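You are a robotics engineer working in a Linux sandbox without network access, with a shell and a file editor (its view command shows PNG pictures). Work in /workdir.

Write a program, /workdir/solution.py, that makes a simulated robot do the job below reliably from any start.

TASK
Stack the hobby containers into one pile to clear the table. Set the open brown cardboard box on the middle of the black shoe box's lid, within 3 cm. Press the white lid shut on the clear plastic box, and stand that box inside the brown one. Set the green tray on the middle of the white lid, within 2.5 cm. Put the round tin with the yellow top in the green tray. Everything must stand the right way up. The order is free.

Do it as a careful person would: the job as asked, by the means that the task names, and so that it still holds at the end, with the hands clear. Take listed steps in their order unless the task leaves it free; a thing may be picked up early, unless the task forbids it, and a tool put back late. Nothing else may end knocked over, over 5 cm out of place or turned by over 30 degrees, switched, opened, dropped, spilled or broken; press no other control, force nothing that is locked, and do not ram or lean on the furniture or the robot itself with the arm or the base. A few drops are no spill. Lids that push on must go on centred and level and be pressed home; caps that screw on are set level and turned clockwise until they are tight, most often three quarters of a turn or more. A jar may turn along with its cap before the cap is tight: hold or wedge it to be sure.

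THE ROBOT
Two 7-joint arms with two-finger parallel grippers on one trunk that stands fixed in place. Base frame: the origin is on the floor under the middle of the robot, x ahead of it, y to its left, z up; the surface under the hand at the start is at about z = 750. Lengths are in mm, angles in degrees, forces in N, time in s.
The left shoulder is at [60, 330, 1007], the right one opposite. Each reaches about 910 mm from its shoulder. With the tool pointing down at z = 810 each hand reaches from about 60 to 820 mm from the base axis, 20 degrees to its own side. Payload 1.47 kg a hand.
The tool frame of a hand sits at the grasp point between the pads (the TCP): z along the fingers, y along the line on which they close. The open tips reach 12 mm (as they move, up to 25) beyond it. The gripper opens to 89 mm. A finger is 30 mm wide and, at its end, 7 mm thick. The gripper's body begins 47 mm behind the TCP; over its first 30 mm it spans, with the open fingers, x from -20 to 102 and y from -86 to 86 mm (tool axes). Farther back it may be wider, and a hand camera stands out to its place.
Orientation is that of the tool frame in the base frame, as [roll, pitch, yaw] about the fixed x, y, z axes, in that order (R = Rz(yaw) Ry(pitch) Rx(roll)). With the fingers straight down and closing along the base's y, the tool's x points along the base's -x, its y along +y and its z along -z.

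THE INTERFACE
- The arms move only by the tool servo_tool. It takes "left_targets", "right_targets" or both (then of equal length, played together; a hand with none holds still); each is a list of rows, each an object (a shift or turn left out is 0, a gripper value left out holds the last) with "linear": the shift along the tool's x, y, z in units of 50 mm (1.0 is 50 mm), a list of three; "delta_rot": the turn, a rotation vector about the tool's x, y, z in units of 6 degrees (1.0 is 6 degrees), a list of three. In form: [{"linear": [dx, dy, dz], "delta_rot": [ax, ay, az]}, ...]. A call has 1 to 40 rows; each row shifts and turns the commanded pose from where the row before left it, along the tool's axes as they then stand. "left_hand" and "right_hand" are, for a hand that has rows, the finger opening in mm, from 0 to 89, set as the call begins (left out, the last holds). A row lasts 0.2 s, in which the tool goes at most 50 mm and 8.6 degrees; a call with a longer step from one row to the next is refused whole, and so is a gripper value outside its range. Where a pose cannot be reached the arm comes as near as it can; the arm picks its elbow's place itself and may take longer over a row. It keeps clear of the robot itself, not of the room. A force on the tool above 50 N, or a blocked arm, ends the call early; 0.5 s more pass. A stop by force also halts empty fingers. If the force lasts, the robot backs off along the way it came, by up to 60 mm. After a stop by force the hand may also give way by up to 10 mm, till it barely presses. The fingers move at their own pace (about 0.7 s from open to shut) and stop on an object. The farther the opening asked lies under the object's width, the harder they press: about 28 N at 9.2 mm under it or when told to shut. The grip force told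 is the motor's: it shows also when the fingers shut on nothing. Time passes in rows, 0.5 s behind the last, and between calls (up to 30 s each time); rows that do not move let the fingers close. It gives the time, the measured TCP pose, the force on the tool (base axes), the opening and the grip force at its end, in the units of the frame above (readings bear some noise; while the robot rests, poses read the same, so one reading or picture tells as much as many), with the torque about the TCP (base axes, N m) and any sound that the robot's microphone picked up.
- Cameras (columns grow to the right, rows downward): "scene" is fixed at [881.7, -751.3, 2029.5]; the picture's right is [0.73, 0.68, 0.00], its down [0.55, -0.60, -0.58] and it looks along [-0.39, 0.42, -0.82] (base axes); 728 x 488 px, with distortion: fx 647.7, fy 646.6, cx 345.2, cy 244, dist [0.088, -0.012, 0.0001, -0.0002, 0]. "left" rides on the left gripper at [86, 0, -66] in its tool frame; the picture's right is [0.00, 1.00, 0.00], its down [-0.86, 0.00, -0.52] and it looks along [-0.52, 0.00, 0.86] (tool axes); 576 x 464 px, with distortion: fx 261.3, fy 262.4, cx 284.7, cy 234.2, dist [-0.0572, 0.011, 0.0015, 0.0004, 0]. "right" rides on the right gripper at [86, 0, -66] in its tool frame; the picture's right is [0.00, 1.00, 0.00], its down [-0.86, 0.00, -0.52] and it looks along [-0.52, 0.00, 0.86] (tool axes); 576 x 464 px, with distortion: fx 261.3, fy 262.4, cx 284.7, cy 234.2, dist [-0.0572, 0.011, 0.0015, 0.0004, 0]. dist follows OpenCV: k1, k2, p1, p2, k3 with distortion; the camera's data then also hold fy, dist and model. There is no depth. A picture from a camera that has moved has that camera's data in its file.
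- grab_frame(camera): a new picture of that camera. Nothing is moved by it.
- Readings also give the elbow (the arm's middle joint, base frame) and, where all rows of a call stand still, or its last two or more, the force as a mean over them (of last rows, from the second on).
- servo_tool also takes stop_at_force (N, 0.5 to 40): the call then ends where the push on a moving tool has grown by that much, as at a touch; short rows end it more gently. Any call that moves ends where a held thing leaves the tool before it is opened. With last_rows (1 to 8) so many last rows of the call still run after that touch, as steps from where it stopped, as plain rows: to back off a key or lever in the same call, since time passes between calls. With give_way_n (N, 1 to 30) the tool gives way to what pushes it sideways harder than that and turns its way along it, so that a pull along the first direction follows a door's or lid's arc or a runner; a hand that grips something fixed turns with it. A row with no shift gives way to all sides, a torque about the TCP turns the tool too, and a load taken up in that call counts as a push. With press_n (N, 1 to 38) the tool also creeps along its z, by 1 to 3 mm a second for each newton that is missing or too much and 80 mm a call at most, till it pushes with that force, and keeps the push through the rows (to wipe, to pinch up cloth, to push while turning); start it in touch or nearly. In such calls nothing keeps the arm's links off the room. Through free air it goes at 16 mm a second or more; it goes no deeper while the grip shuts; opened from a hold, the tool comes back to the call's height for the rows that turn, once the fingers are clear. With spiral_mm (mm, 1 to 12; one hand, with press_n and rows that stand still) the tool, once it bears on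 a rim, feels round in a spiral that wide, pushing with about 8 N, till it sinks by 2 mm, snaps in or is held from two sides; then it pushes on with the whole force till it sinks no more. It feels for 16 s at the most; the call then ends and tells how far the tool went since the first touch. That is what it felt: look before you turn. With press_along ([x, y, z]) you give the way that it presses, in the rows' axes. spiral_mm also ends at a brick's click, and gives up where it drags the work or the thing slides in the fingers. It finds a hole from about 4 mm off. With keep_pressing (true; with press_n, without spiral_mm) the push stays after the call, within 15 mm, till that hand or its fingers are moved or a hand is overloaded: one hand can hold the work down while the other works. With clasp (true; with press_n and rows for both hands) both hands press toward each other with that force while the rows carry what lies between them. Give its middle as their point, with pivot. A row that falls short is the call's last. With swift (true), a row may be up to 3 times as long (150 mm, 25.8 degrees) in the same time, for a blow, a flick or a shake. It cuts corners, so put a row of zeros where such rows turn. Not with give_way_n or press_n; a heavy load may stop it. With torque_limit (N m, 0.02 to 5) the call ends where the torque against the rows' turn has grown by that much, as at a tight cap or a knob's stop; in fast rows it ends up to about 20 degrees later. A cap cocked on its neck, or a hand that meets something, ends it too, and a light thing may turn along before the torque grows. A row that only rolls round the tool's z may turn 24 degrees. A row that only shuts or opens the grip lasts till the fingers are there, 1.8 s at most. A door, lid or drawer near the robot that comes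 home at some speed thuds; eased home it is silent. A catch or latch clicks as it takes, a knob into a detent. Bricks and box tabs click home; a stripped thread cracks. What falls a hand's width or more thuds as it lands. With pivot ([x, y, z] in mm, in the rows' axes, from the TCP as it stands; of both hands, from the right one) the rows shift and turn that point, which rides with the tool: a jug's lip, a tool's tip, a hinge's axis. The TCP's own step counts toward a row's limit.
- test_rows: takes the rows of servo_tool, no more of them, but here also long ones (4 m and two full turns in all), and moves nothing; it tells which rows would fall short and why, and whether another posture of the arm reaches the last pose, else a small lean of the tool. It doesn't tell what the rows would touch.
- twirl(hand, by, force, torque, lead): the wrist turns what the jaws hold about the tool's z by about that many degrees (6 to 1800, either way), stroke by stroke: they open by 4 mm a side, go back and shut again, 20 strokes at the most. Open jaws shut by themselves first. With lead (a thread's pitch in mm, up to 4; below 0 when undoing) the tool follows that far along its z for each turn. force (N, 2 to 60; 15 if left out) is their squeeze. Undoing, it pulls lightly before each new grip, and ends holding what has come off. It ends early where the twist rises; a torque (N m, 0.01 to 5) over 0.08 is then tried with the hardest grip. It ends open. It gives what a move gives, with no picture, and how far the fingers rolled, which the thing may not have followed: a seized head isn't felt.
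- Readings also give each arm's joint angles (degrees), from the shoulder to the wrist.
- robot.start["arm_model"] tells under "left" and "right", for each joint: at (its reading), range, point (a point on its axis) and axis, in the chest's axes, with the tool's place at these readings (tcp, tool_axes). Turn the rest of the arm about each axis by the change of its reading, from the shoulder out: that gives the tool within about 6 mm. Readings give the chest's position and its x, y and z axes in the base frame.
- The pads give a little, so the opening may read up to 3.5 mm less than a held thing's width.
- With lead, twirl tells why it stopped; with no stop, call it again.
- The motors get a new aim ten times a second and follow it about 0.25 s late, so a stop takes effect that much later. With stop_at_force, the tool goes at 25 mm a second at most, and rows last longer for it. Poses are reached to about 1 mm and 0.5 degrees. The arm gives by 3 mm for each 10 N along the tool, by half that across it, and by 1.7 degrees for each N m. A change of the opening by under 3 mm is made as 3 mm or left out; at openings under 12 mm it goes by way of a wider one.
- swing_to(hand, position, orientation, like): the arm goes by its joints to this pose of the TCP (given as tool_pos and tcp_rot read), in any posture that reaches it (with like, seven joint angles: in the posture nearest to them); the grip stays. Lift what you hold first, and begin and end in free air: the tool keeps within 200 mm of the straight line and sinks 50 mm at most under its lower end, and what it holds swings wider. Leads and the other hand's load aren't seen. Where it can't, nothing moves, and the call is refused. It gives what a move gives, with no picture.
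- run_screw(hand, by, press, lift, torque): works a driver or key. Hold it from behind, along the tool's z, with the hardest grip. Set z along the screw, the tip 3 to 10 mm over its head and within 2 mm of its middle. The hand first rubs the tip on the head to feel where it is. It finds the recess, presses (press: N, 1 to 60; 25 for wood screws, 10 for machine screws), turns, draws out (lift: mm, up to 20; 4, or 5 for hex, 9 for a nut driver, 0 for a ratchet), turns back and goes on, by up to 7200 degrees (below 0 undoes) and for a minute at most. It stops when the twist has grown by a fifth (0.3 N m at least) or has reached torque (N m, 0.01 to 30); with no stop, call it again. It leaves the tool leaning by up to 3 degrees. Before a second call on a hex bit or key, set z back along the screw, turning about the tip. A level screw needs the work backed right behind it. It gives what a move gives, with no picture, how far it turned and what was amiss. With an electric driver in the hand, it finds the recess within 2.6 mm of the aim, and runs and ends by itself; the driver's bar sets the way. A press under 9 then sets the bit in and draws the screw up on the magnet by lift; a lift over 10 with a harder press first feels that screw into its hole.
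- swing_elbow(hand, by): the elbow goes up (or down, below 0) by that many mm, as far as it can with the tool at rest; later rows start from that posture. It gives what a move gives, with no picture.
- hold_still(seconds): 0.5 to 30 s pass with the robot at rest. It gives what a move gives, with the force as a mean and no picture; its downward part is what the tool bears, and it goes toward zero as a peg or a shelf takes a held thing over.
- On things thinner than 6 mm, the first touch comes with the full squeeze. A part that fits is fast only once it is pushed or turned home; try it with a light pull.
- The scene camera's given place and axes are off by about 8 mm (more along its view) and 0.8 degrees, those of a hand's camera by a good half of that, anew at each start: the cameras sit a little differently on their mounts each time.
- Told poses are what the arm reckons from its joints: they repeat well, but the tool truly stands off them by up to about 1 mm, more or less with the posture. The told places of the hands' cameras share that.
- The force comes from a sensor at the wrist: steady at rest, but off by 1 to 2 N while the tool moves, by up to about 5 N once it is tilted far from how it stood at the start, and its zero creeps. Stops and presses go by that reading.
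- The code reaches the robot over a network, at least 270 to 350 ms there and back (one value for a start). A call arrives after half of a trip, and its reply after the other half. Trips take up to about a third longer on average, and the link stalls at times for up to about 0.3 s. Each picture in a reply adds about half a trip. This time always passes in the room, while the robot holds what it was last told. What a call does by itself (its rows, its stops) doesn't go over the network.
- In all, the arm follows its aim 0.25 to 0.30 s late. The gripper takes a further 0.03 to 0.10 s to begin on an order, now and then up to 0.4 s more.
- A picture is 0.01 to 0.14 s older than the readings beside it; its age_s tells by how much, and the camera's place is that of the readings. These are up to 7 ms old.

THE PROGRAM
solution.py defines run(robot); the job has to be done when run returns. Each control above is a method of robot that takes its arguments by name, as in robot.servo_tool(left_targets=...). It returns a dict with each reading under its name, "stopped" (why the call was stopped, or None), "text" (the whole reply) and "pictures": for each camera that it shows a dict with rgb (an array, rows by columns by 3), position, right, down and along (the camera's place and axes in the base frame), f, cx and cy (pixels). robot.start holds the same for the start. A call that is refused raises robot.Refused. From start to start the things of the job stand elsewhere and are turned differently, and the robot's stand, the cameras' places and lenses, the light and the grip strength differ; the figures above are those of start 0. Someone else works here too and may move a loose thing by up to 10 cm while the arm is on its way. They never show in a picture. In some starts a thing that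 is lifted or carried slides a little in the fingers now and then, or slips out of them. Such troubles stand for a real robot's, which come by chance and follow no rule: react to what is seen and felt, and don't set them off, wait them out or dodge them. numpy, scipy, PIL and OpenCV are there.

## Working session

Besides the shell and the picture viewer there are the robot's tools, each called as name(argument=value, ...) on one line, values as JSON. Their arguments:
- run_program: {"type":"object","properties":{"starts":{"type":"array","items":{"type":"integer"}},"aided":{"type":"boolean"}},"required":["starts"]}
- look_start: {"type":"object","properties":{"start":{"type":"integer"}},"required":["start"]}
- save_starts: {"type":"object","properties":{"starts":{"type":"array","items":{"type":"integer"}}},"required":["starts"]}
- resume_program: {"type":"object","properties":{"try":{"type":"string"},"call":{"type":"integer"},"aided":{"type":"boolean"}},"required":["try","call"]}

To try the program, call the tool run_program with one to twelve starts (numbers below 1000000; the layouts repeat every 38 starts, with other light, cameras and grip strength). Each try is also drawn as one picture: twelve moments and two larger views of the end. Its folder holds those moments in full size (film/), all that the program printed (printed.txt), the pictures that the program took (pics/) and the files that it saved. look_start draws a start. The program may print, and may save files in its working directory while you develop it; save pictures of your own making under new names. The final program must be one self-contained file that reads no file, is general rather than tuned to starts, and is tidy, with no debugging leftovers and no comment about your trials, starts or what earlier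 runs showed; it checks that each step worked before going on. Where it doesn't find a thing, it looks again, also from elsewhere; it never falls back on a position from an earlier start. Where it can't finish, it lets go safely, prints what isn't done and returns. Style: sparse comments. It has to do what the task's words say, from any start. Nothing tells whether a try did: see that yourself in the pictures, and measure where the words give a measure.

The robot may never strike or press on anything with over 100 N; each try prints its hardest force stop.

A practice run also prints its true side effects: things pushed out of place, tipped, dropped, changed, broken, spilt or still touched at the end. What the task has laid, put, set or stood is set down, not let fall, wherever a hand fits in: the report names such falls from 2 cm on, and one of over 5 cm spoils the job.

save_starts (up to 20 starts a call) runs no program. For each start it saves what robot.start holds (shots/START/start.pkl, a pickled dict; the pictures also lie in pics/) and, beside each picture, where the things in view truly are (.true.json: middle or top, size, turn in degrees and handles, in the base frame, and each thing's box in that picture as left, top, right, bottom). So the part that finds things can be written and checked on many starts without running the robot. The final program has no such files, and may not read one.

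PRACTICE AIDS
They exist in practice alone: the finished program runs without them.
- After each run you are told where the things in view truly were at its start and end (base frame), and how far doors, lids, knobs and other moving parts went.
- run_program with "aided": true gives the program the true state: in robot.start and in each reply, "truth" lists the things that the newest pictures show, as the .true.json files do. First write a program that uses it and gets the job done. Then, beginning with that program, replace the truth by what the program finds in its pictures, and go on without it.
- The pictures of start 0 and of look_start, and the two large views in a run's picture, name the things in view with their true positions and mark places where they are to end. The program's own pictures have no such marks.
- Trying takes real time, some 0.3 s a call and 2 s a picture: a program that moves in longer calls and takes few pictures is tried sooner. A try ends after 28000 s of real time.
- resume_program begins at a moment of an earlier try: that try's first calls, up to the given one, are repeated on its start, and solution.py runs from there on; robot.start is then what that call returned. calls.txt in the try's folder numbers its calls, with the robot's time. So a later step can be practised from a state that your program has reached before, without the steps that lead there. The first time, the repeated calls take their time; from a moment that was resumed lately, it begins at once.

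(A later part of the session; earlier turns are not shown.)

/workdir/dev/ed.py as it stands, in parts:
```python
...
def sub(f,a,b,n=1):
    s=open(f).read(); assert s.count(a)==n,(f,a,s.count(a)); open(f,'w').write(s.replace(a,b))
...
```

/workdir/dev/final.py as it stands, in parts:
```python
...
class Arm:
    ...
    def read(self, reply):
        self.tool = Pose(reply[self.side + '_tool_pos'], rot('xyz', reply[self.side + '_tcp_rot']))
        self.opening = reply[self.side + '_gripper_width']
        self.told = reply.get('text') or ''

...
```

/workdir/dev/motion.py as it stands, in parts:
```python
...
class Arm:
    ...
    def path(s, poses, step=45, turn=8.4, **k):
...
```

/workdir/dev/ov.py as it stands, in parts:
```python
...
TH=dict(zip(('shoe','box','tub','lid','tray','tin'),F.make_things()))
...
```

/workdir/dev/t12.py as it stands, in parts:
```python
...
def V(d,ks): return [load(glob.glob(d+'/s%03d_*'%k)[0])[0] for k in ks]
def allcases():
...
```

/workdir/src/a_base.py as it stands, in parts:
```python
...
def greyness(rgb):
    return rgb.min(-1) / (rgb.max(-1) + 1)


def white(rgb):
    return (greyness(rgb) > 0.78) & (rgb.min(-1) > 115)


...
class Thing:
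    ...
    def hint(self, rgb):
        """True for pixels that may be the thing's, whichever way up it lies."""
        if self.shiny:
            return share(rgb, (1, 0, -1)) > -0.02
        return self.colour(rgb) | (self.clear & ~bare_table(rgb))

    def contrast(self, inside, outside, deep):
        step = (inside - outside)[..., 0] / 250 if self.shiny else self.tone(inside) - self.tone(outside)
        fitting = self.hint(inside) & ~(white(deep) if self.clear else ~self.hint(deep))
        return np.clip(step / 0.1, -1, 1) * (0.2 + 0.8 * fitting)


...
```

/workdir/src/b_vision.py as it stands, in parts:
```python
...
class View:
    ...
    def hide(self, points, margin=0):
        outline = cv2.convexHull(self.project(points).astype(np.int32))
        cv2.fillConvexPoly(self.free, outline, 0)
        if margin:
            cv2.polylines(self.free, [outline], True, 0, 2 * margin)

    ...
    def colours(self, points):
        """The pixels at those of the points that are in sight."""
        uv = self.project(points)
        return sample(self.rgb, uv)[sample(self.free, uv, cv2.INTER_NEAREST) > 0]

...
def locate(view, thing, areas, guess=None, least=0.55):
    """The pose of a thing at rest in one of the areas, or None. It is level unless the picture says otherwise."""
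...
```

```bash
cd /workdir && cat src/d_job.py
```

```text
# ---------------------------------------------------------------- the job

class Job:
    STEPS = 45

    def __init__(self, robot):
        self.left, self.right = self.arms = Arm(robot, 'left'), Arm(robot, 'right')
        self.things = self.shoe, self.box, self.tub, self.lid, self.tray, self.tin = make_things()
        self.pile = []
        self.album = []
        self.failures = []
        self.origin = None
        self.disturbed = False

    def work(self):
        waiting = [self.right, self.left]
        for _ in range(3):
            waiting = [arm for arm in waiting if not arm.unfold()]
        for _ in range(self.STEPS):
            try:
                self.advance()
            except Setback as setback:
                print(f'Trying again: {setback}.')
                self.album, self.disturbed = [], bool(self.pile)
                self.recover()
            if len(self.pile) == len(self.things):
                return
        raise Unfinished('too many tries')

    def advance(self):
        """Takes the step that the state of things calls for."""
        thing = self.things[len(self.pile)]
        if thing is self.shoe:
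            self.prepare()
        elif thing.astray:
            self.rescue(thing)
        elif self.disturbed and not (thing.pose and thing.pose.p[2] > TABLE + 50):
            self.check_top()
        elif thing is self.lid:
            self.close_tub()
        else:
            self.place(thing, 6)
            self.pile.append(thing)

    def use(self, arm):
        for other in self.arms:
            if other is not arm:
                other.park()
        return arm

    def nearest(self, pose):
        return min(self.arms, key=lambda arm: arm.radius(pose))

    def arm_for(self, thing):
        arm = self.left if thing in (self.shoe, self.box, self.tin) else self.right
        return self.nearest(thing.pose) if thing.pose and thing.pose.p[1] * arm.sign < -150 else arm

    def known(self):
        return [thing for thing in self.things if thing.pose]

    def crowding(self, shape, tools, thing=None, ground=None):
        """A cost for points of the hand that come too near anything but the thing, at these poses of the tool."""
        points, room = np.vstack([tool @ shape[:, :3] for tool in tools]), np.tile(shape[:, 3], len(tools))
        cost = 25 * max(0, (room + TABLE - points[:, 2]).max()) + (ground.risk(points) if ground else 0)
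        for other in self.known():
            if other is not thing:
                lack = room - other.distance(points)
                cost += 25 * max(0, lack.max()) + 3 * max(0, (lack + room).max())
        return cost

    # Finding things

    def areas(self):
        """Where a thing can lie: on the table, on the shoe box or in the brown one, and on top of the pile."""
        areas = [((600, 0, TABLE), (500, 800))]
        for base in dict.fromkeys(self.pile[1:2] + self.pile[-1:]):
            areas.append((base.pose.p + base.floor * UP, (280, 240)))
        return areas

    def spot(self, view, thing, guess=None, least=0.55):
        pose = follow(view, thing) if thing in self.pile else locate(view, thing, self.areas(), guess, least)
        if pose:
            thing.renew(pose, view)
        if pose and thing is self.lid and thing in self.pile:
            self.tub.pose = thing.pose.at_height(self.tub.pose.p[2])
        return pose is not None

    def spot_base(self, view, thing):
        """Renews the pose of the pile's top from what shows of it beside the thing."""
        view.hide(thing.pose @ thing.body, 5)
        return self.spot(view, self.pile[-1])

    def look_from(self, arm, pose):
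        while self.crowding(hand(89), [pose]):
            pose = arm.reachable(pose + 15 * UP)
        self.use(arm).travel(pose)
        return arm.look()

    def inspect(self, arm, thing):
        """Looks at a thing from close by and renews its pose; false if it isn't there."""
        for _ in range(3):
            expected = thing.pose
            if not self.spot(self.look_from(arm, arm.viewpoint(thing)), thing, expected):
                return False
            if np.linalg.norm(thing.pose.p - expected.p) < 45:
                break
        return True

    def overviews(self, first):
        """Pictures of the table: those at hand, then new ones from either side, then all with less demand."""
        yield from ((arm, view, 0.8) for arm, view in reversed(self.album) if arm is first)
        fresh = []
        for arm in sorted(self.arms, key=lambda arm: arm is not first):
            for pose in arm.lookouts():
                fresh.append((arm, self.look_from(arm, pose)))
                self.album = self.album[-5:] + fresh[-1:]
                yield *fresh[-1], 0.8
        yield from ((arm, view, 0.55) for arm, view in fresh)

    def find(self, thing):
        """Looks where the thing was last, then all over the table."""
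        if thing.pose and self.inspect(self.arm_for(thing), thing):
            return
        for arm, view, least in self.overviews(self.arm_for(thing)):
            if self.spot(view, thing, least=least) and self.inspect(arm, thing):
                return
        raise Unfinished(f'the {thing.name} is not to be seen')

    def sight(self, thing):
        """Renews the pose of a loose thing, which is astray if it doesn't stand where it was last."""
        if not thing.pose:
            self.find(thing)
        elif not self.inspect(self.arm_for(thing), thing):
            raise thing.setback('is not where it was', missed=True)

    def calibrate(self, arm, thing):
        """Finds how the camera sits on the hand, from pictures of one thing taken with the hand turned about."""
        self.find(thing)
        views = []
        for turn, farther in ((0, 0), (-110, 0), (0, 170), (110, 0)):
            view = self.look_from(arm, arm.viewpoint(thing, turn, farther))
            if self.spot(view, thing, thing.pose):
                views.append((view, thing.pose))
        if len(views) >= 3:
            middle = Pose(np.mean([pose.p for _, pose in views], 0), views[0][1].R).level(TABLE)
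            views = [view for view, _ in views]
            for start in (middle, middle.turned(90)):
                pose, arm.mount[:] = fit(thing, start, views, FLAT, calibrate=True)
                if min(view.match(thing, pose) for view in views) > 0.55:
                    thing.pose = pose
                    return
        arm.mount[:] = 0
        raise Setback(f'the {arm.side} camera\'s pictures of the {thing.name} do not agree')

    def prepare(self):
        for arm, thing in ((self.right, self.tub), (self.left, self.box)):
            if not arm.mount.any():
                self.calibrate(arm, thing)
        self.find(self.shoe)
        self.pile.append(self.shoe)

    # Picking up and setting down

    def grasp_cost(self, thing, grasp, tools, ground):
        shape, tool = hand(grasp.opening), tools[0]
        body = shape[FINGER_POINTS:]
        failed = sum(np.linalg.norm(tool.p - old.p) + tool.angle_to(old) < 35 for old in self.failures)
        return (grasp.cost + 120 * failed + self.crowding(shape, tools, thing, ground)
                + 25 * max(0, (body[:, 3] - thing.distance(tool @ body[:, :3])).max()))

    def plan(self, thing):
        """The easiest arm and grasp, and the turn about the vertical that the thing gets on the pile."""
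        base, ground = self.pile[-1], Ground([thing.view], self.known())
        lengthwise = (self.shoe if base is self.box else base).pose.yaw
        options = []
        for grasp in thing.grasps:
            tool = thing.pose @ grasp.pose
            cost = self.grasp_cost(thing, grasp, [tool], ground)
            for arm, turn in product(self.arms, thing.turns):
                yaw = lengthwise + turn - heading(grasp.pose.R)
                there = Pose(base.pose.p + base.floor * UP, rot('z', yaw)) @ grasp.pose
                options.append((cost + arm.effort(tool) + arm.effort(there), arm, grasp, yaw - base.pose.yaw))
        return min(options, key=lambda option: option[0])[1:]

    def confirm(self, arm, thing, within):
        """Looks again on the way in and follows small changes."""
        before = thing.pose
        if not self.spot(arm.look(), thing, before):
            raise thing.setback('is no longer where it was seen', missed=True)
        if thing.pose.apart(before) > within or abs(wrap(thing.pose.yaw - before.yaw)) > 8:
            raise Setback(f'the {thing.name} has been moved')

    def take(self, arm, thing, grasp):
        """Closes in gently along the fingers, and grips."""
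        tool = thing.pose @ grasp.pose
        self.failures.append(tool)
        arm.grasp = grasp
        arm.move(tool.back((tool.p - arm.tool.p) @ tool.R[:, 2]), step=10)
        goal = tool.back(9 * grasp.shallow)
        if arm.feel(goal, 3, step=4) and np.linalg.norm(arm.tool.p - goal.p) > 4:
            raise thing.setback('is not free to be gripped', missed=True)
        if not grasp.shallow:
            arm.grip(grasp.squeeze)
        elif arm.feel(tool.back(-7), 2):
            arm.servo(STILL * 4, grasp.squeeze, press_n=3)
        if not grasp.gauge[0] <= arm.opening <= grasp.gauge[1]:
            raise thing.setback('is not between the fingers', missed=True)
        if not thing.astray:
            held = track(arm.look(), thing, thing.pose, arm.tool, GRASPED)
            if not held:
                raise thing.setback('is not held as it should be', missed=True)
            thing.pose = held
        self.failures.clear()
        arm.load, arm.held, self.origin, thing.misses = thing, arm.tool.inverse() @ thing.pose, arm.tool, 0

    def pick(self, arm, thing, grasp):
        self.use(arm).travel((thing.pose @ grasp.pose).back(thing.sight), grasp.opening)
        self.confirm(arm, thing, 20)
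        tips = (grasp.pose @ [0, 0, fingertip(grasp.opening)])[2]
        arm.move((thing.pose @ grasp.pose).back((thing.height + 16 - tips) / -grasp.pose.R[2, 2]), step=30)
        self.confirm(arm, thing, 10)
        self.take(arm, thing, grasp)

    def carry(self, arm, end):
        lifted = arm.reachable(arm.tool.at_height(max(end.p[2], arm.tool.p[2] + 55)))
        arm.move(arm.tool + 12 * UP, step=4)
        arm.move(lifted, step=25)
        arm.move(end, step=30)

    def put(self, arm, thing, turn, shift):
        """Carries the thing over the pile, corrects for how it lies in the hand by then, and sets it down."""
        base = self.pile[-1]
        wall = base.height - base.floor

        def goal():
            seat = base.pose.level(base.pose.p[2] + base.floor).turned(turn)
            return Pose(seat @ shift, seat.R)

        hover = goal() @ arm.held.inverse() + (wall + 45) * UP
        if thing is self.lid:
            # Held off to the side, the lid leaves the clear box in sight.
            hover = hover + hover.R[:, 1] * np.sign(arm.held.p[1]) * 85 + 10 * UP
        self.carry(arm, arm.reachable(hover))
        view = arm.look()
        thing.pose = track(view, thing, arm.tool @ arm.held, arm.tool, SLID) or arm.tool @ arm.held
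        self.spot_base(view, thing)
        arm.held = arm.tool.inverse() @ thing.pose
        tool = goal() @ arm.held.inverse()
        arm.move(tool.at_height(arm.tool.p[2]), step=12)
        arm.feel(tool + (wall + 20) * UP, 4, step=5)
        touched = arm.feel(tool + -12 * UP, 1 if thing is self.lid else 2)
        if touched and arm.tool.p[2] > tool.p[2] + 5:
            touched = arm.feel(tool + -12 * UP, 2)
        if not touched or arm.tool.p[2] - tool.p[2] > (wall - 4 if wall > 5 else 18):
            raise Setback(f'the {thing.name} did not come to rest on the {base.name}')
        arm.let_go(thing.height + 20)
        thing.pose, thing.placed = goal(), True

    def recover(self):
        """Sets a load back where it was taken, and gets the hands up and out of the way."""
        for arm in self.arms:
            if arm.load:
                arm.load.astray = True
                with suppress(Setback):
                    self.carry(arm, arm.reachable(self.origin.at_height(max(arm.tool.p[2] + 55, self.origin.p[2]))))
                    arm.move(self.origin + 80 * UP, step=25)
                with suppress(Setback):
                    if arm.load:
                        arm.feel(arm.tool.at_height(TABLE), 2, step=3)
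            with suppress(Setback):
                if arm.grasp or arm.tool.p[2] < SAFE_Z:
                    arm.let_go(75)

    def place(self, thing, tilt):
        """Moves the thing until it is seen to sit on top of the pile."""
        self.sight(thing)
        if thing.placed and self.sits(thing, tilt):
            return
        if thing is self.lid and thing.pose.R[2, 0] > 0:
            thing.pose = thing.pose.turned(180)
        arm, grasp, turn = self.plan(thing)
        # The lid fits too closely to be aimed home. It is laid on overhanging the near side and the end
        # with the long tab (on which it stood raised), and is then nudged in.
        shift = [-3.5, 4 * np.sign(grasp.pose.p[1]), 0] if thing is self.lid else [0, 0, 0]
        self.pick(arm, thing, grasp)
        self.put(arm, thing, turn, shift)
        self.disturbed = False
        self.sight(thing)
        if thing is not self.lid:
            self.spot_base(thing.view, thing)
        if not (self.sits(thing, tilt) and self.top_in_place()):
            raise thing.setback(f'does not sit right on the {self.pile[-1].name}')

    def sits(self, thing, tilt, tolerance=None):
        base = self.pile[-1]
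        return (thing.pose.apart(base.pose) < (tolerance or thing.tolerance) and thing.pose.tilt < tilt
                and abs(thing.pose.p[2] - base.pose.p[2] - base.floor) < 3 + tilt)

    def top_in_place(self):
        top = self.pile[-1]
        return top is self.shoe or top.pose.apart(self.pile[-2].pose) < 1.7 * top.tolerance

    def check_top(self):
        """Looks whether the top of the pile is still in its place; if not, it has to be placed anew."""
        top = self.pile[-1]
        if top in (self.shoe, self.lid):
            self.find(top)
        elif not (self.inspect(self.arm_for(top), top) and self.top_in_place()):
            raise self.pile.pop().setback('has been pushed out of its place')
        self.disturbed = False

    # Fallen things

    def survey(self, thing):
        """Finds a thing that may lie any way up. Gives the views that show it and its surroundings."""
        regions = [(thing.pose.p, 330), (self.pile[-1].pose.p, 170), (thing.pose.p, 170)]
        regions += [((x, y), 250) for y, x in product((-450, 450, 0), (430, 720))]
        found = []
        for (x, y, *_), spread in regions:
            middle = Pose([x, y, TABLE + 110])
            arm = self.nearest(middle)
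            far = [self.look_from(arm, pose) for pose in arm.round_about(middle)]
            score, thing.pose = search(thing, far, middle.p, (spread, spread, 120))
            if score < 0.35:
                continue
            arm = self.nearest(thing.pose)
            points = [arm.viewpoint(thing, turn, 30) for turn in (110, 0, -110)]
            near = [self.look_from(arm, pose.at_height(max(pose.p[2], 1010))) for pose in points]
            found.append((*search(thing, near, thing.middle, 35), near, far))
            if found[-1][0] > 0.6:
                break
        score, pose, near, far = max(found, key=lambda entry: entry[0], default=(0, None, [], []))
        if score < 0.45:
            raise Unfinished(f'the {thing.name} is not to be seen')
        thing.pose = self.right_way_up(thing, pose, near)
        self.spot_base(near[1], thing)
        return near + far

    def right_way_up(self, thing, pose, views):
        """Chooses between a pose and its like-looking flip."""
        if thing is not self.tub and pose.tilt > 90:
            pose = pose.flipped(thing.height)
        if thing is self.tin:
            flipped = yellowness(thing, pose.flipped(thing.height), views) > yellowness(thing, pose, views)
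        else:
            pose = fit(thing, pose, views, LOOSE)
            # A grasp that has just failed speaks against what the tabs seem to show.
            flipped = thing is self.lid and shows_tabs(thing, pose, views) != len(self.failures) % 2
        return pose.flipped(thing.height) if flipped else pose

    def stands_ready(self, thing):
        """Whether the thing can be taken to its place from where it lies."""
        on_table = thing.pose.tilt < 8 and (thing.pose @ thing.body)[:, 2].min() < TABLE + 8
        on_pile = thing in (self.box, self.tub, self.tray) and self.sits(thing, 4, 150) and self.top_in_place()
        return (on_table or on_pile) and thing.misses < 2

    def rescue_options(self, thing, ground):
        """Arms, grasps and tool poses for setting the thing down nearer to upright, the most promising first."""
        picks = []
        for grasp in thing.rescues:
            tool = thing.pose @ grasp.pose
            landing = tool.lean < 82 and thing.landing(grasp)
            if landing:
                way = [tool, tool.back(35), tool.back(75), tool.back(75) + 50 * UP, tool + 40 * UP]
                cost = self.grasp_cost(thing, grasp, way, ground) + tool.lean + landing.tilt
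                cost += 100 * (landing.tilt > 80) + 100 * (landing.tilt > 100)
                if grasp.shallow and tool.p[2] > TABLE + 100:
                    cost += tool.apart(self.pile[-1].pose)
                picks += [(cost + arm.effort(tool), arm, grasp, landing) for arm in self.arms]
        clearings = {arm: list(ground.clearings(arm)) for arm in self.arms}
        options = []
        for cost, arm, grasp, landing in sorted(picks, key=lambda pick: pick[0])[:24]:
            ends = []
            for (spot, room), yaw in product(clearings[arm], range(0, 360, 30)):
                end = Pose(spot * [1, 1, 0], rot('z', yaw)) @ landing @ grasp.pose
                ends.append((cost + arm.effort(end) + 0.2 * end.angle_to(thing.pose @ grasp.pose)
                             + 4 * max(0, np.linalg.norm(thing.half) + 30 - room)
                             + self.crowding(hand(grasp.release), [end, end.back(75)], thing, ground), arm, grasp, end))
            options += sorted(ends, key=lambda option: option[0])[:9:4]
        return [option[1:] for option in sorted(options, key=lambda option: option[0])]

    def ferry(self, arm, thing, grasp, end, ground):
        """Two raised poses between which hand and load pass clear of everything, as low as may be."""
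        start, load = thing.pose @ grasp.pose, grasp.pose.inverse() @ thing.body
        load = np.vstack([load, (load + np.roll(load, 1, 0)) / 2])
        shape = np.vstack([hand(grasp.opening), np.c_[load, np.full(len(load), 18)]])
        for z in np.arange(max(start.p[2], end.p[2]) + 50, 1250, 25):
            a, b = (arm.reachable(pose.at_height(z)) for pose in (start, end))
            if not self.crowding(shape, [a, *arm.between(a, b, 30, 15)], thing, ground):
                break
        return a, b

    def rescue(self, thing):
        """Finds a thing that has gone astray and, if need be, stands it on a bare part of the table."""
        views = self.survey(thing)
        if self.stands_ready(thing):
            thing.astray = False
            return
        views += [self.look_from(arm, arm.lookouts()[0]) for arm in self.arms]
        ground = Ground(views, self.known())
        self.use(None)
        for arm, grasp, end in self.rescue_options(thing, ground)[:40]:
            tool = thing.pose @ grasp.pose
            lifted, hover = self.ferry(arm, thing, grasp, end, ground)
            if arm.can_follow([*arm.route(arm.tool, tool.back(75)), tool, lifted, hover, end, end.back(75)]):
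                break
        else:
            raise thing.setback('lies out of reach', missed=True)
        arm.travel(tool.back(75), grasp.opening)
        self.take(arm, thing, grasp)
        arm.move(arm.tool + 12 * UP, step=4)
        arm.move(lifted, step=15)
        arm.move(hover, end + 45 * UP, step=25)
        arm.feel(end + -25 * UP, 2, step=3)
        arm.let_go(75)

    # The lid

    def easiest(self, point, ways):
        arm, pose = min(((arm, Pose(point, down(way))) for arm, way in product(self.arms, ways)),
                        key=lambda option: option[0].effort(option[1]) + 80 * option[0].parked)
        return self.use(arm), pose

    def nudge(self, axis, side, rim):
        """Pushes one side of the loose lid inward with the back of a finger, till its skirt drops over the rim."""
        lid = self.lid.pose
        outward = side * unit(lid.yaw + 90 * axis)
        edge = lid.at_height(rim + fingertip(0) - 5).p + outward * self.lid.half[axis]
        arm, pose = self.easiest(edge, (bearing(outward) + 90, bearing(outward) - 90))
        start = pose + 24 * outward
        arm.travel(start + 40 * UP, 0)
        if arm.feel(start, 3, step=5):
            raise Setback('a finger met something beside the lid')
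        arm.feel(pose + 1 * outward, 8)
        arm.move(start, start + 40 * UP, step=15)

    def lid_level(self, arm, pose):
        """Height of the lid's middle, by touch."""
        if not arm.feel(pose + -10 * UP, 2):
            raise self.lid.setback('was not felt under the fingers')
        return arm.tool.p[2] - fingertip(0)

    def press(self, rim):
        """Presses the lid home, if it is felt to lie down on the rim; true if it is then shut."""
        arm, pose = self.easiest(self.lid.pose.at_height(rim + 4.5 + fingertip(0)).p,
                                 self.lid.pose.yaw + np.arange(0, 360, 90))
        arm.travel(pose + 35 * UP, 0)
        arm.move(pose + 14 * UP, step=12)
        loose = self.lid_level(arm, pose)
        shut = False
        if loose < rim + 7:
            shut = any(arm.press(force) for force in (20, 30, 38))
            arm.ease_off()
            arm.move(pose + 12 * UP, step=6)
            shut |= self.lid_level(arm, pose) < min(loose - 1.2, rim + 3.6)
        arm.move(pose + 35 * UP, step=15)
        return shut

    def close_tub(self):
        self.place(self.lid, 16)
        rim = self.tub.pose.p[2] + self.tub.height
        pushed = []
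        for _ in range(8):
            rise = 2 * self.lid.half * self.lid.pose.R[2, :2]
            if abs(rise).max() < 6 and self.press(rim):
                self.lid.pose = self.lid.pose.level(rim - 10.5)
                self.pile.append(self.lid)
                return self.check_top()
            sides = sorted(product((0, 1), (1, -1)), key=lambda s: s[1] * rise[s[0]] + 5 * pushed.count(s))
            pushed.append(sides[0])
            self.nudge(*sides[0], rim)
            self.sight(self.lid)
            if not self.sits(self.lid, 16, 60):
                break
            self.tub.pose = Pose(self.lid.pose.level(self.tub.pose.p[2]).p, self.tub.pose.R)
        raise self.lid.setback('has not gone down on the rim')

    def clear_hands(self):
        self.recover()
        for arm in self.arms:
            try:
                arm.park()
            except Setback:
                arm.unfold()


def run(robot):
    job = Job(robot)
    try:
        job.work()
        print('The pile is complete.')
    except (Unfinished, robot.Refused) as reason:
        left = [thing.task for thing in job.things[1:] if thing not in job.pile]
        print(f'Stopped: {reason}. Not done: {"; ".join(left)}.')
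    job.clear_hands()
```

```bash
cd /workdir && cat dev/build.sh dev/ed.py dev/wrap.py dev/e24.py dev/t12.py dev/res.py dev/sum.py dev/lg.sh
```

```text
#!/bin/bash
cd /workdir; cat src/a_base.py src/b_vision.py src/c_arm.py src/d_job.py > dev/final.py
if [ "$1" = final ]; then cp dev/final.py solution.py; else cat dev/final.py dev/wrap.py > solution.py; fi
python -m pyflakes dev/final.py 2>/dev/null; python -c "import ast;ast.parse(open('solution.py').read())"; wc -l dev/final.py
A,B,C,D=('/workdir/src/%s.py'%n for n in ('a_base','b_vision','c_arm','d_job'))
W='/workdir/dev/wrap.py'
def sub(f,a,b,n=1):
    s=open(f).read(); assert s.count(a)==n,(f,a,s.count(a)); open(f,'w').write(s.replace(a,b))
def between(f,a,b,new):
    s=open(f).read(); i=s.index(a); j=s.index(b,i) if b else len(s); open(f,'w').write(s[:i]+new+s[j:])


# ======== dev wrapper
import pickle as _pk, sys as _sys, traceback as _tb
_LOG=open('log.txt','w'); _TR={}; _N=[0]; _T=[0]
_NAMES={'black shoe box':'shoe box','brown box':'kit box','clear box':'lidded parts box','white lid':'lid','green tray':'parts tray','round tin':'tin of beeswax'}
def _log(*a): _print('%6.1f'%_T[0],*[np.round(x,1).tolist() if isinstance(x,(np.ndarray,np.floating,float)) else x for x in a],file=_LOG,flush=True)
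_print=print
def _say(*a): _log('SAY',*a); _print(*a)
def _err(thing,pose):
    if pose is None: return 'NONE'
    s='%s y%.1f t%.1f'%(pose.p.round(1).tolist(),pose.yaw,pose.tilt); t=_TR.get(_NAMES[thing.name])
    if t:
        c=np.array(t['centre']); d=(pose@[0,0,t['size'][2]/2]-c)@rot('z',t['yaw'])
        s+=' ERR %s %.1f (true t%d)'%(d.round(1).tolist(),0 if thing.round else wrap(pose.yaw-t['yaw'],180),t['tilt'])
    return s
class _Robot:
    def __init__(s,r): s.r=r; s.start=r.start; s.Refused=r.Refused
    def __getattr__(s,n):
        def call(**k):
            r=getattr(s.r,n)(**k); _T[0]=r.get('time_s',_T[0])
            for t in r.get('truth',[]):
                if 'centre' in t: _TR[t['name']]=t
            if n=='test_rows' and 'every row is in reach' not in r['text']: _log('TEST',r['text'][:300].replace('\n',' | '))
            if n=='servo_tool':
                a='left' if 'left_targets' in k else 'right'
                snd=[l for l in r['text'].split('\n') if l.startswith('heard')]
                _log('   ',a[0],len(k[a+'_targets']),{q:v for q,v in k.items() if 'targets' not in q} or '',r[a+'_tool_pos'],r[a+'_tcp_rot'],'F',r.get(a+'_mean force',r[a+'_wrist_force']),'w',r[a+'_gripper_width'],(r['stopped'] or '')[11:75],snd or '')
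            return r
        return call
def _hook(cls,name,f):
    old=getattr(cls,name)
    def new(*a,**k):
        r=old(*a,**k); f(r,*a,**k); return r
    setattr(cls,name,new)
def _looked(v,arm):
    f=_sys._getframe(2)
    while f.f_code.co_name in ('look_from','<listcomp>','new'): f=f.f_back
    v.n=_N[0]; _N[0]+=1; v.why=f.f_code.co_name
    _pk.dump(dict(pictures={arm.side:v.picture},p=arm.tool.p,R=arm.tool.R,w=arm.opening,mount=arm.mount.copy(),truth=list(_TR.values())),open('s%03d_%s.pkl'%(v.n,v.why),'wb'))
_hook(Arm,'look',_looked)
_hook(Job,'plan',lambda r,j,t,*a:_log('PLAN',t.name,r[0].side,r[1].pose.p,'head',heading((t.pose@r[1].pose).R),'tilt',r[1].pose.lean))
_hook(Job,'calibrate',lambda r,j,arm,t:_log('CAL',arm.side,np.round(arm.mount,2).tolist(),_err(t,t.pose)))
_hook(Job,'lid_level',lambda r,j,*a:_log('LEVEL',r-j.tub.pose.p[2]-61))
_hook(Job,'nudge',lambda r,j,*a:_log('NUDGE',a[:2]))
_hook(Job,'survey',lambda r,j,t:_log('SURVEY',t.name,'misses',t.misses,_err(t,t.pose)))
_hook(Job,'ferry',lambda r,j,arm,t,g,end,gr:_log('OPTION',arm.side,t.rescues.index(g),'lean',(t.pose@g.pose).lean,'cost',j.grasp_cost(t,g,[t.pose@g.pose],gr),'land',t.landing(g).tilt,'lean',end.lean,end.p,'z',r[0].p[2]))
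_hook(Arm,'can_follow',lambda r,a,p:_log('CAN',r))
_hook(Arm,'let_go',lambda r,a,*x:_log('LETGO'))
_search=search
def search(t,views,m,s):
    r=_search(t,views,m,s); _log('SEARCH',views[0].n,t.name,'%.2f'%r[0],_err(t,r[1])); return r
_locate,_track,_run,_follow=locate,track,run,follow
def follow(v,t,*a,**k):
    p=_follow(v,t,*a,**k); _log('FOLLOW',v.n,v.why,t.name,'%.2f'%(v.match(t,p) if p else 0),_err(t,p)); return p
def locate(v,t,*a,**k):
    p=_locate(v,t,*a,**k); _log('SEE',v.n,v.why,t.name,'%.2f'%(v.match(t,p) if p else 0),_err(t,p)); return p
def track(v,t,*a,**k):
    p=_track(v,t,*a,**k); _log('TRACK',v.n,v.why,t.name,'%.2f'%(v.match(t,p) if p else 0),_err(t,p)); return p
def run(robot):
    import builtins
    globals()['print']=lambda *a,**k:_print(*a,**k) if k else _say(*a)
    try: _run(_Robot(robot))
    except Exception: _log('CRASH',_tb.format_exc()); raise

# ======== harness: drop things on the way, then let the program cope
import time as _time
_rng=np.random.default_rng(int(_time.time()*1000)%2**31)
_P=dict(box=0.15,tub=0.5,lid=0.7,tray=0.3,tin=0.8)
_done=set(); _carry=Job.carry
def _dropcarry(job,arm,end):
    t=arm.load; n=[k for k in _P if getattr(job,k) is t][0]
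    if n in _done or _sys._getframe(1).f_code.co_name!='put': return _carry(job,arm,end)
    _done.add(n)
    if _rng.random()>_P[n]: return _carry(job,arm,end)
    start=arm.reachable(arm.tool.at_height(end.p[2])); arm.move(arm.tool+12*UP,step=4); arm.move(start,step=25)
    way=arm.between(start,end,20); arm.move(way[int(len(way)*_rng.uniform(0.2,0.999))],step=30)
    ang=_rng.uniform(10,55)*(np.sign(arm.held.p[1]) if t is not job.tin else _rng.choice([-1,1]))
    if t in (job.box,job.tub): ang*=0.6
    lift=abs(np.sin(np.radians(ang)))*t.half[1]*(1.2 if t is not job.tin else 0.8)
    arm.move(arm.tool+lift*UP); arm.move(Pose(arm.tool.p,arm.tool.R@rot('x',ang)))
    arm.unload(); arm.grip(min(89,arm.opening+12)); arm.servo(STILL*5)
    arm.move(Pose(arm.tool.p+40*UP,down(heading(arm.tool.R))),opening=89)
    raise t.setback('was DROPPED')
Job.carry=_dropcarry
import sys; sys.path.insert(0,'/workdir/dev')
from sr import cases,extra,load,TH,glob,time,np,cv2,re,pickle,NAMES
import final as F
SH={'brown box':'box','clear box':'tub','white lid':'lid','green tray':'tray','round tin':'tin'}
def V(d,ks): return [load(glob.glob(d+'/s%03d_*'%k)[0])[0] for k in ks]
def allcases():
    for d,n,k,at,ct,tilt in [*cases(),*extra()]:
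        ks=[k+i for i in (range(6) if '031' in d else (3,1,2,0,1,2))]
        yield d,n,ks[:3],ks[3:],np.array([*at[:2],860.]),np.array(ct,float),tilt
    for d in sorted(glob.glob('/workdir/runs/03[2-9]_*')):
        L=open(d+'/log.txt').read(); seen=[]
        S=[(int(m[1]),SH[m[2]]) for m in re.finditer(r'SEARCH (\d+) (\w+ \w+) ',L)]
        fs=sorted(glob.glob(d+'/s*.pkl'))
        for (k,n),(k2,n2) in zip(S,S[1:]):
            a,b=(pickle.load(open(fs[j],'rb')) for j in (k+1,k2+1))
            if k2!=k+3 or abs(a['p'][2]-1170)>4 or abs(b['p'][2]-1170)<3: continue
            t={x['name']:x for x in pickle.load(open(fs[min(k2+4,len(fs)-1)],'rb'))['truth']}[NAMES[TH[n].name]]; ct=np.array(t['centre'],float)
            mid=np.mean([pickle.load(open(fs[j],'rb'))['p'] for j in (k,k+2)],0); mid[2]=860
            key=(n,*np.round(ct/25),*np.round(b['p'][:2]/60))
            if key in seen or len([s for s in seen if s[0]==n])>=5: continue
            seen.append(key); yield d,n,[k,k+1,k+2],[k2,k2+1,k2+2],mid,ct,t['tilt']
if __name__=='__main__':
  for d,n,fk,nk,mid,ct,tilt in allcases():
    if len(sys.argv)>1 and n not in sys.argv[1:]: continue
    t=TH[n]; far,near=V(d,fk),V(d,nk); out=[]; av=[]
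    for i in range(3):
        s,p=F.search(t,far,mid,(330,330,120),av); c=p@[0,0,t.height/2]; av.append(c); e=np.linalg.norm(c-ct); out.append('%.2f/%.0f'%(s,e))
        if e<40: break
    aim=np.mean([v.told.p+v.told.R[:,2]*0 for v in near],0)
    hit=np.linalg.norm((aim-ct)[:2])<110
    if hit: s2,p2=F.search(t,near,ct+[12,-12,10],35)
    else: s2,p2=F.search(t,near,np.array([*np.mean([pickle.load(open(glob.glob(d+'/s%03d_*'%k)[0],'rb'))['p'] for k in nk],0)[:2],850.]),(45,45,90))
    print(d[-11:],fk[0],n,'t',tilt,'z%.0f'%ct[2],'| far',*out,'| near' if hit else '| FALSE','%.2f/%.0f'%(s2,np.linalg.norm(p2@[0,0,t.height/2]-ct)),flush=True)
"""res.py RUN_START 'pile,names' [only_thing]: builds a solution.py that resumes the job with the next thing astray."""
import sys,re,subprocess
run,pile=sys.argv[1],[n for n in sys.argv[2].split(',') if n]; only=sys.argv[3] if len(sys.argv)>3 else None
M={m[0]:eval(m[1]) for m in re.findall(r'CAL (\w+) (\[.*?\])',open(f'/workdir/runs/{run}/log.txt').read())}
subprocess.run('/workdir/dev/build.sh')
open('/workdir/solution.py','a').write(open('/workdir/dev/rs.py').read()+f'''
def _job(robot):
    job=_resume(robot,({M['right']},{M['left']}),{pile})
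    for t in job.pile[1:]: t.placed=True
    if {only!r}:
        t=getattr(job,{only!r}); t.astray=True
        for a in job.arms: a.unfold()
        for k in range(7):
            try: job.rescue(t)
            except Setback as e: print('Trying again',e); job.recover()
            if not t.astray: break
        return
    job.things[len(job.pile)].astray=True; job.disturbed=True
    try: job.work(); print('complete')
    except Unfinished as e: print('Stopped',e)
    job.clear_hands()
_run=_job
''')
import sys,glob,re,pickle,numpy as np
SH={'black shoe box':'shoe','brown box':'box','clear box':'tub','white lid':'lid','green tray':'tray','round tin':'tin'}
for d in sorted(glob.glob(f'/workdir/runs/{sys.argv[1]}_*'),key=lambda s:int(s.split('start')[-1])):
    L=open(d+'/log.txt').read()
    for k,v in SH.items(): L=L.replace(k,v)
    out=[]; opt=None
    for l in L.split('\n'):
        t=l[:6].strip().split('.')[0]
        if ' SAY ' in l: out.append(t+' '+l.split('SAY ')[1].replace('Trying again: ','').replace('the ','')[:44])
        elif 'CRASH' in l or 'Error' in l: out.append(l[:100])
        elif 'NUDGE' in l: out.append('N')
        elif 'LEVEL' in l: out.append('L'+l.split()[-1])
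        elif 'SURVEY' in l:
            m=re.search(r'\[([-\d., ]+)\] y\S+ t(\S+)(?: ERR \[([-\d., ]+)\] \S+ \(true t(\d+))?',l); p=eval(m[1])
            out.append('S(%.0f,%.0f,%.0f t%.0f/%s e%.0f)'%(*p,float(m[2]),m[4],np.linalg.norm(eval(m[3])) if m[3] else -1))
        elif 'OPTION' in l: opt=l.split('OPTION ')[1].split()
        elif 'CAN False' in l: out.append('x')
        elif 'CAN True' in l: out.append('R(%s%s l%.0f c%.0f >%.0f)'%(opt[0][0],opt[1],float(opt[3]),float(opt[5]),float(opt[7])))
    print(d.split('start')[-1]+':',' '.join(out))
#!/bin/bash
# dev/lg.sh run_start t0 t1 [s]   (s: hide servo lines)
awk -v a=$2 -v b=$3 '$1+0>=a && $1+0<=b' /workdir/runs/$1/log.txt | { if [ -n "$4" ]; then grep -vE "^ *[0-9.]+     [lr] "; else cat; fi; } | sed -E "s/\(.*hand\): the force on the tool changed.*/TOUCH/; s/'(left|right)_hand'/h/; s/stop_at_force/saf/" | tr -s ' ' | cut -c1-170
```

```bash
cd /workdir && cat > dev/t13.py <<'EOF'
import sys; sys.path.insert(0,'/workdir/dev')
from t12 import *
for d,n,fk,nk,mid,ct,tilt in allcases():
    if n not in ('tub','lid'): continue
    t=TH[n]; near=V(d,nk); far=V(d,fk)
    out=[]
    for v in (near[1],far[1]):
        pts=ct+np.random.default_rng(0).normal(size=(200,3))*[12,12,3]
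        c=v.colours(pts)
        if len(c): out.append('rgb %s grey %.2f (p10 %.2f) white %.2f'%(np.median(c,0).round(),np.median(F.greyness(c)),np.percentile(F.greyness(c),10),F.white(c).mean()))
    print(d[-11:],fk[0],n,'t',tilt,'z%.0f'%ct[2],*out,sep=' | ')
EOF
python dev/t13.py
```

```text
031_start24 | 29 | lid | t | 10 | z769 | rgb [187. 185. 181.] grey 0.97 (p10 0.96) white 1.00 | rgb [214. 213. 209.] grey 0.97 (p10 0.97) white 1.00
031_start26 | 33 | tub | t | 180 | z780 | rgb [74. 81. 96.] grey 0.76 (p10 0.75) white 0.00 | rgb [ 79.  86. 101.] grey 0.76 (p10 0.59) white 0.00
031_start27 | 29 | lid | t | 178 | z760 | rgb [223. 229. 233.] grey 0.95 (p10 0.95) white 1.00 | rgb [226. 232. 237.] grey 0.95 (p10 0.95) white 1.00
031_start29 | 23 | tub | t | 80 | z912 | rgb [191. 177. 168.] grey 0.88 (p10 0.87) white 0.99 | rgb [195. 180. 170.] grey 0.87 (p10 0.85) white 0.99
031_start30 | 23 | tub | t | 81 | z913 | rgb [151. 144. 139.] grey 0.91 (p10 0.90) white 0.98 | rgb [177. 169. 162.] grey 0.90 (p10 0.85) white 0.99
/032_start2 | 0 | lid | t | 170 | z768 | rgb [255. 255. 255.] grey 1.00 (p10 0.99) white 1.00 | rgb [255. 255. 255.] grey 1.00 (p10 0.99) white 1.00
/032_start2 | 8 | lid | t | 3 | z763 | rgb [255. 255. 255.] grey 1.00 (p10 0.99) white 1.00 | rgb [255. 255. 255.] grey 1.00 (p10 0.99) white 1.00
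/032_start2 | 15 | tub | t | 0 | z780 | rgb [135. 153. 188.] grey 0.71 (p10 0.70) white 0.02 | rgb [137. 158. 194.] grey 0.70 (p10 0.69) white 0.01
/033_start1 | 23 | tub | t | 28 | z991 | rgb [94. 72. 52.] grey 0.53 (p10 0.52) white 0.00 | rgb [31. 30. 29.] grey 0.85 (p10 0.62) white 0.01
/033_start1 | 31 | tub | t | 83 | z798
/033_start1 | 311 | tub | t | 83 | z798 | rgb [173. 188. 200.] grey 0.84 (p10 0.79) white 0.91
/033_start4 | 23 | tub | t | 0 | z780 | rgb [124. 146. 182.] grey 0.68 (p10 0.67) white 0.00 | rgb [111. 131. 162.] grey 0.68 (p10 0.66) white 0.00
/033_start4 | 41 | lid | t | 180 | z758 | rgb [253. 255. 255.] grey 0.99 (p10 0.98) white 1.00 | rgb [255. 255. 255.] grey 0.99 (p10 0.99) white 1.00
/033_start4 | 49 | lid | t | 3 | z763 | rgb [255. 255. 254.] grey 0.99 (p10 0.98) white 1.00 | rgb [218. 217. 217.] grey 0.99 (p10 0.98) white 1.00
/033_start6 | 27 | tub | t | 81 | z791
/033_start6 | 35 | tub | t | 81 | z791 | rgb [164. 164. 171.] grey 0.95 (p10 0.93) white 0.97 | rgb [167. 167. 174.] grey 0.95 (p10 0.86) white 0.96
/033_start6 | 43 | tub | t | 0 | z780 | rgb [118. 146. 189.] grey 0.62 (p10 0.60) white 0.00 | rgb [120. 145. 186.] grey 0.64 (p10 0.63) white 0.00
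/033_start6 | 61 | lid | t | 179 | z760 | rgb [226. 227. 232.] grey 0.97 (p10 0.97) white 1.00 | rgb [255. 255. 255.] grey 1.00 (p10 0.99) white 1.00
/033_start6 | 69 | lid | t | 3 | z763 | rgb [250. 240. 233.] grey 0.93 (p10 0.92) white 1.00 | rgb [255. 246. 238.] grey 0.93 (p10 0.93) white 1.00
/033_start7 | 23 | tub | t | 0 | z902 | rgb [153. 128. 103.] grey 0.67 (p10 0.66) white 0.00 | rgb [164. 137. 112.] grey 0.68 (p10 0.66) white 0.00
/033_start7 | 40 | lid | t | 180 | z758 | rgb [201. 190. 177.] grey 0.87 (p10 0.86) white 0.99 | rgb [233. 220. 205.] grey 0.88 (p10 0.87) white 0.96
/033_start7 | 48 | lid | t | 3 | z763 | rgb [243. 228. 211.] grey 0.87 (p10 0.86) white 1.00 | rgb [243. 229. 213.] grey 0.87 (p10 0.87) white 1.00
```

```bash
cd /workdir && python - <<'EOF'
import sys; sys.path.insert(0,'dev')
from ed import *
sub(A,"""        fitting = self.hint(inside) & ~(white(deep) if self.clear else ~self.hint(deep))
""","""        fitting = self.hint(inside) & (self.hint(deep) | (not self.shiny))
""")
s=open('dev/t12.py').read()
s=s.replace("""    t=TH[n]; far,near=V(d,fk),V(d,nk); out=[]; av=[]
""","""    t=TH[n]; far,near=V(d,fk),V(d,nk); out=[]; av=[]
    if n=='tub':
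        for vs in (far,near):
            ps=[F.locate(v,TH['lid'],[((600,0,750.),(500,800))],None,0.8) for v in vs]; ps=[p for p in ps if p]
            out.append('L%d'%len(ps))
            if ps:
                for v in vs: v.hide(ps[-1]@TH['lid'].body,5)
""").replace("if __name__=='__main__':\n","if __name__=='__main__':\n  import os\n  if os.environ.get('NODEEP'):\n    _c=F.Thing.contrast; F.Thing.contrast=lambda s,a,b,c:_c(s,a,b,a)\n")
open('dev/t12.py','w').write(s)
EOF
dev/build.sh; (time python dev/t12.py tub box tin) > /tmp/a.txt 2>&1 & (NODEEP=1 python dev/t12.py tin lid tray) > /tmp/b.txt 2>&1; wait; cat /tmp/a.txt; echo NODEEP; cat /tmp/b.txt
```

```text
1374 dev/final.py
031_start24 49 tin t 144 z904 | far 0.91/2 | near 0.93/2
031_start25 21 box t 36 z828 | far 0.53/12 | near 0.71/3
031_start26 17 box t 0 z768 | far 0.76/2 | near 0.95/3
031_start26 33 tub t 180 z780 | far L3 L0 0.81/13 | near 0.99/2
031_start26 53 tin t 0 z884 | far 1.00/1 | near 1.00/3
031_start27 49 tin t 0 z945 | far 0.99/3 | near 0.97/3
031_start28 17 box t 0 z888 | far 0.68/4 | near 0.71/4
031_start28 46 tin t 0 z884 | far 1.00/3 | near 1.00/4
031_start29 23 tub t 80 z912 | far L3 L1 0.63/7 | near 0.97/1
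031_start29 36 tin t 0 z884 | far 1.00/2 | near 1.00/2
031_start30 23 tub t 81 z913 | far L3 L1 0.87/1 | near 0.98/2
031_start30 45 tin t 180 z762 | far 0.89/3 | near 0.87/4
031_start32 19 box t 28 z830 | far 0.55/6 | near 0.75/4
/028_start2 7 tin t 180 z762 | far 0.87/3 | near 0.86/3
029_start22 3 tin t 90 z787 | far 0.72/7 | near 0.69/7
/032_start2 15 tub t 0 z780 | far L2 L2 1.00/5 | near 1.00/4
/032_start2 22 box t 0 z768 | far 0.75/3 | near 0.94/3
/032_start2 78 tin t 180 z762 | far 0.91/3 | near 0.89/3
/032_start2 86 tin t 180 z762 | far 0.85/4 | near 0.76/6
/032_start2 102 tin t 0 z762 | far 1.00/4 | near 1.00/3
/033_start1 23 tub t 28 z991 | far L3 L2 0.77/349 0.44/358 0.42/296 | FALSE 0.99/358
/033_start1 31 tub t 83 z798 | far L3 L3 0.37/160 0.36/92 0.35/205 | FALSE 0.24/347
/033_start1 311 tub t 83 z798 | far L3 L3 0.52/27 | FALSE 0.26/359
/033_start4 23 tub t 0 z780 | far L3 L1 0.81/23 | near 1.00/3
/033_start4 87 tin t 90 z910 | far 0.57/290 0.61/299 0.53/440 | FALSE 0.63/168
/033_start4 95 tin t 90 z910 | far 0.53/295 0.58/147 0.50/447 | FALSE 0.46/159
/033_start4 101 tin t 90 z910 | far 0.59/287 0.58/11 | near 0.73/4
/033_start4 109 tin t 90 z910 | far 0.57/5 | FALSE 0.51/239
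/033_start4 143 tin t 90 z909 | far 0.69/2 | FALSE 0.53/218
/033_start5 55 tin t 0 z762 | far 0.93/7 | near 1.00/3
/033_start6 27 tub t 81 z791 | far L3 L3 0.61/11 | FALSE 0.25/208
/033_start6 35 tub t 81 z791 | far L3 L3 0.79/9 | near 0.92/1
/033_start6 43 tub t 0 z780 | far L1 L2 0.85/16 | near 1.00/4
/033_start6 117 tin t 14 z962 | far 1.00/3 | near 1.00/2
/033_start6 125 tin t 0 z762 | far 1.00/1 | near 1.00/2
/033_start7 23 tub t 0 z902 | far L2 L1 0.74/3 | near 0.90/3
/033_start7 76 tin t 0 z762 | far 0.60/620 0.61/548 0.51/547 | FALSE 0.55/554
/033_start7 82 tin t 0 z762 | far 0.54/590 0.54/482 0.49/519 | FALSE 0.56/585
/033_start7 94 tin t 0 z762 | far 0.51/1229 0.48/1216 0.45/728 | FALSE 0.46/1229
/033_start7 100 tin t 0 z762 | far 0.55/1228 0.56/702 0.52/1099 | FALSE 0.49/1228
/033_start7 106 tin t 0 z762 | far 0.47/15 | near 0.57/3
/033_start8 49 tin t 180 z12 | far 0.54/1546 0.47/1564 0.48/1582 | FALSE 0.50/1545
/033_start8 55 tin t 180 z12 | far 0.47/1812 0.46/1381 0.46/1732 | FALSE 0.28/1704
/033_start8 67 tin t 180 z12 | far 0.48/2206 0.45/1948 0.51/2395 | FALSE 0.40/1983
/033_start8 73 tin t 180 z12 | far 0.56/2207 0.50/2222 0.44/2200 | FALSE 0.39/2208
/033_start8 79 tin t 180 z12 | far 0.46/1450 0.40/1598 0.41/1341 | FALSE 0.41/1561

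real	3m37.383s
user	3m35.352s
sys	0m2.566s
NODEEP
031_start24 29 lid t 10 z769 | far 0.87/3 | near 1.00/2
031_start24 39 tray t 6 z767 | far 0.98/2 | near 1.00/2
031_start24 49 tin t 144 z904 | far 0.91/2 | near 0.93/2
031_start26 43 tray t 180 z758 | far 1.00/4 | near 1.00/2
031_start26 53 tin t 0 z884 | far 1.00/1 | near 1.00/1
031_start27 29 lid t 178 z760 | far 0.87/10 | near 0.92/1
031_start27 39 tray t 1 z760 | far 0.99/5 | near 1.00/1
031_start27 49 tin t 0 z945 | far 0.99/3 | near 0.96/2
031_start28 36 tray t 0 z758 | far 0.98/1 | near 0.99/1
031_start28 46 tin t 0 z884 | far 1.00/3 | near 1.00/4
031_start29 36 tin t 0 z884 | far 1.00/2 | near 1.00/2
031_start30 35 tray t 1 z760 | far 0.99/4 | near 1.00/1
031_start30 45 tin t 180 z762 | far 0.88/3 | near 0.86/3
/028_start2 7 tin t 180 z762 | far 0.86/3 | near 0.86/3
029_start22 3 tin t 90 z787 | far 0.70/6 | near 0.69/8
/032_start2 0 lid t 170 z768 | far 0.98/2 | near 0.94/2
/032_start2 8 lid t 3 z763 | far 1.00/1 | near 1.00/2
/032_start2 64 tray t 0 z758 | far 0.95/1 | near 0.97/1
/032_start2 78 tin t 180 z762 | far 0.91/2 | near 0.88/2
/032_start2 86 tin t 180 z762 | far 0.86/4 | near 0.76/7
/032_start2 102 tin t 0 z762 | far 1.00/4 | near 1.00/3
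/033_start4 41 lid t 180 z758 | far 0.79/7 | near 0.99/1
/033_start4 49 lid t 3 z763 | far 0.99/2 | near 1.00/2
/033_start4 69 tray t 2 z763 | far 0.80/3 | near 0.93/2
/033_start4 87 tin t 90 z910 | far 0.57/221 0.58/286 0.52/419 | FALSE 0.64/166
/033_start4 95 tin t 90 z910 | far 0.58/146 0.52/292 0.50/12 | FALSE 0.40/147
/033_start4 101 tin t 90 z910 | far 0.59/2 | near 0.73/4
/033_start4 109 tin t 90 z910 | far 0.57/222 0.52/9 | FALSE 0.49/237
/033_start4 143 tin t 90 z909 | far 0.56/10 | FALSE 0.53/218
/033_start5 37 tray t 0 z758 | far 0.93/4 | near 1.00/1
/033_start5 55 tin t 0 z762 | far 0.93/7 | near 1.00/2
/033_start6 61 lid t 179 z760 | far 0.66/7 | near 0.93/8
/033_start6 69 lid t 3 z763 | far 1.00/3 | near 1.00/2
/033_start6 90 tray t 58 z929 | far 0.74/1 | near 0.91/1
/033_start6 98 tray t 0 z758 | far 0.98/1 | near 1.00/2
/033_start6 117 tin t 14 z962 | far 1.00/2 | near 1.00/2
/033_start6 125 tin t 0 z762 | far 1.00/1 | near 1.00/2
/033_start7 40 lid t 180 z758 | far 0.67/13 | near 0.86/4
/033_start7 48 lid t 3 z763 | far 1.00/2 | near 1.00/1
/033_start7 76 tin t 0 z762 | far 0.59/547 0.60/607 0.49/573 | FALSE 0.56/554
/033_start7 82 tin t 0 z762 | far 0.57/487 0.55/590 0.50/518 | FALSE 0.56/584
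/033_start7 94 tin t 0 z762 | far 0.50/1228 0.47/1215 0.47/739 | FALSE 0.48/1229
/033_start7 100 tin t 0 z762 | far 0.56/698 0.56/1227 0.55/1196 | FALSE 0.49/1227
/033_start7 106 tin t 0 z762 | far 0.44/379 0.41/507 0.45/209 | near 0.56/3
/033_start8 49 tin t 180 z12 | far 0.54/1546 0.45/1561 0.44/1566 | FALSE 0.56/1548
/033_start8 55 tin t 180 z12 | far 0.47/1812 0.46/1730 0.51/1406 | FALSE 0.29/1705
/033_start8 67 tin t 180 z12 | far 0.49/2206 0.45/1944 0.46/2387 | FALSE 0.42/1993
/033_start8 73 tin t 180 z12 | far 0.55/2207 0.50/2222 0.45/2204 | FALSE 0.41/2209
/033_start8 79 tin t 180 z12 | far 0.43/1440 0.39/1598 0.45/1218 | FALSE 0.36/1561
```

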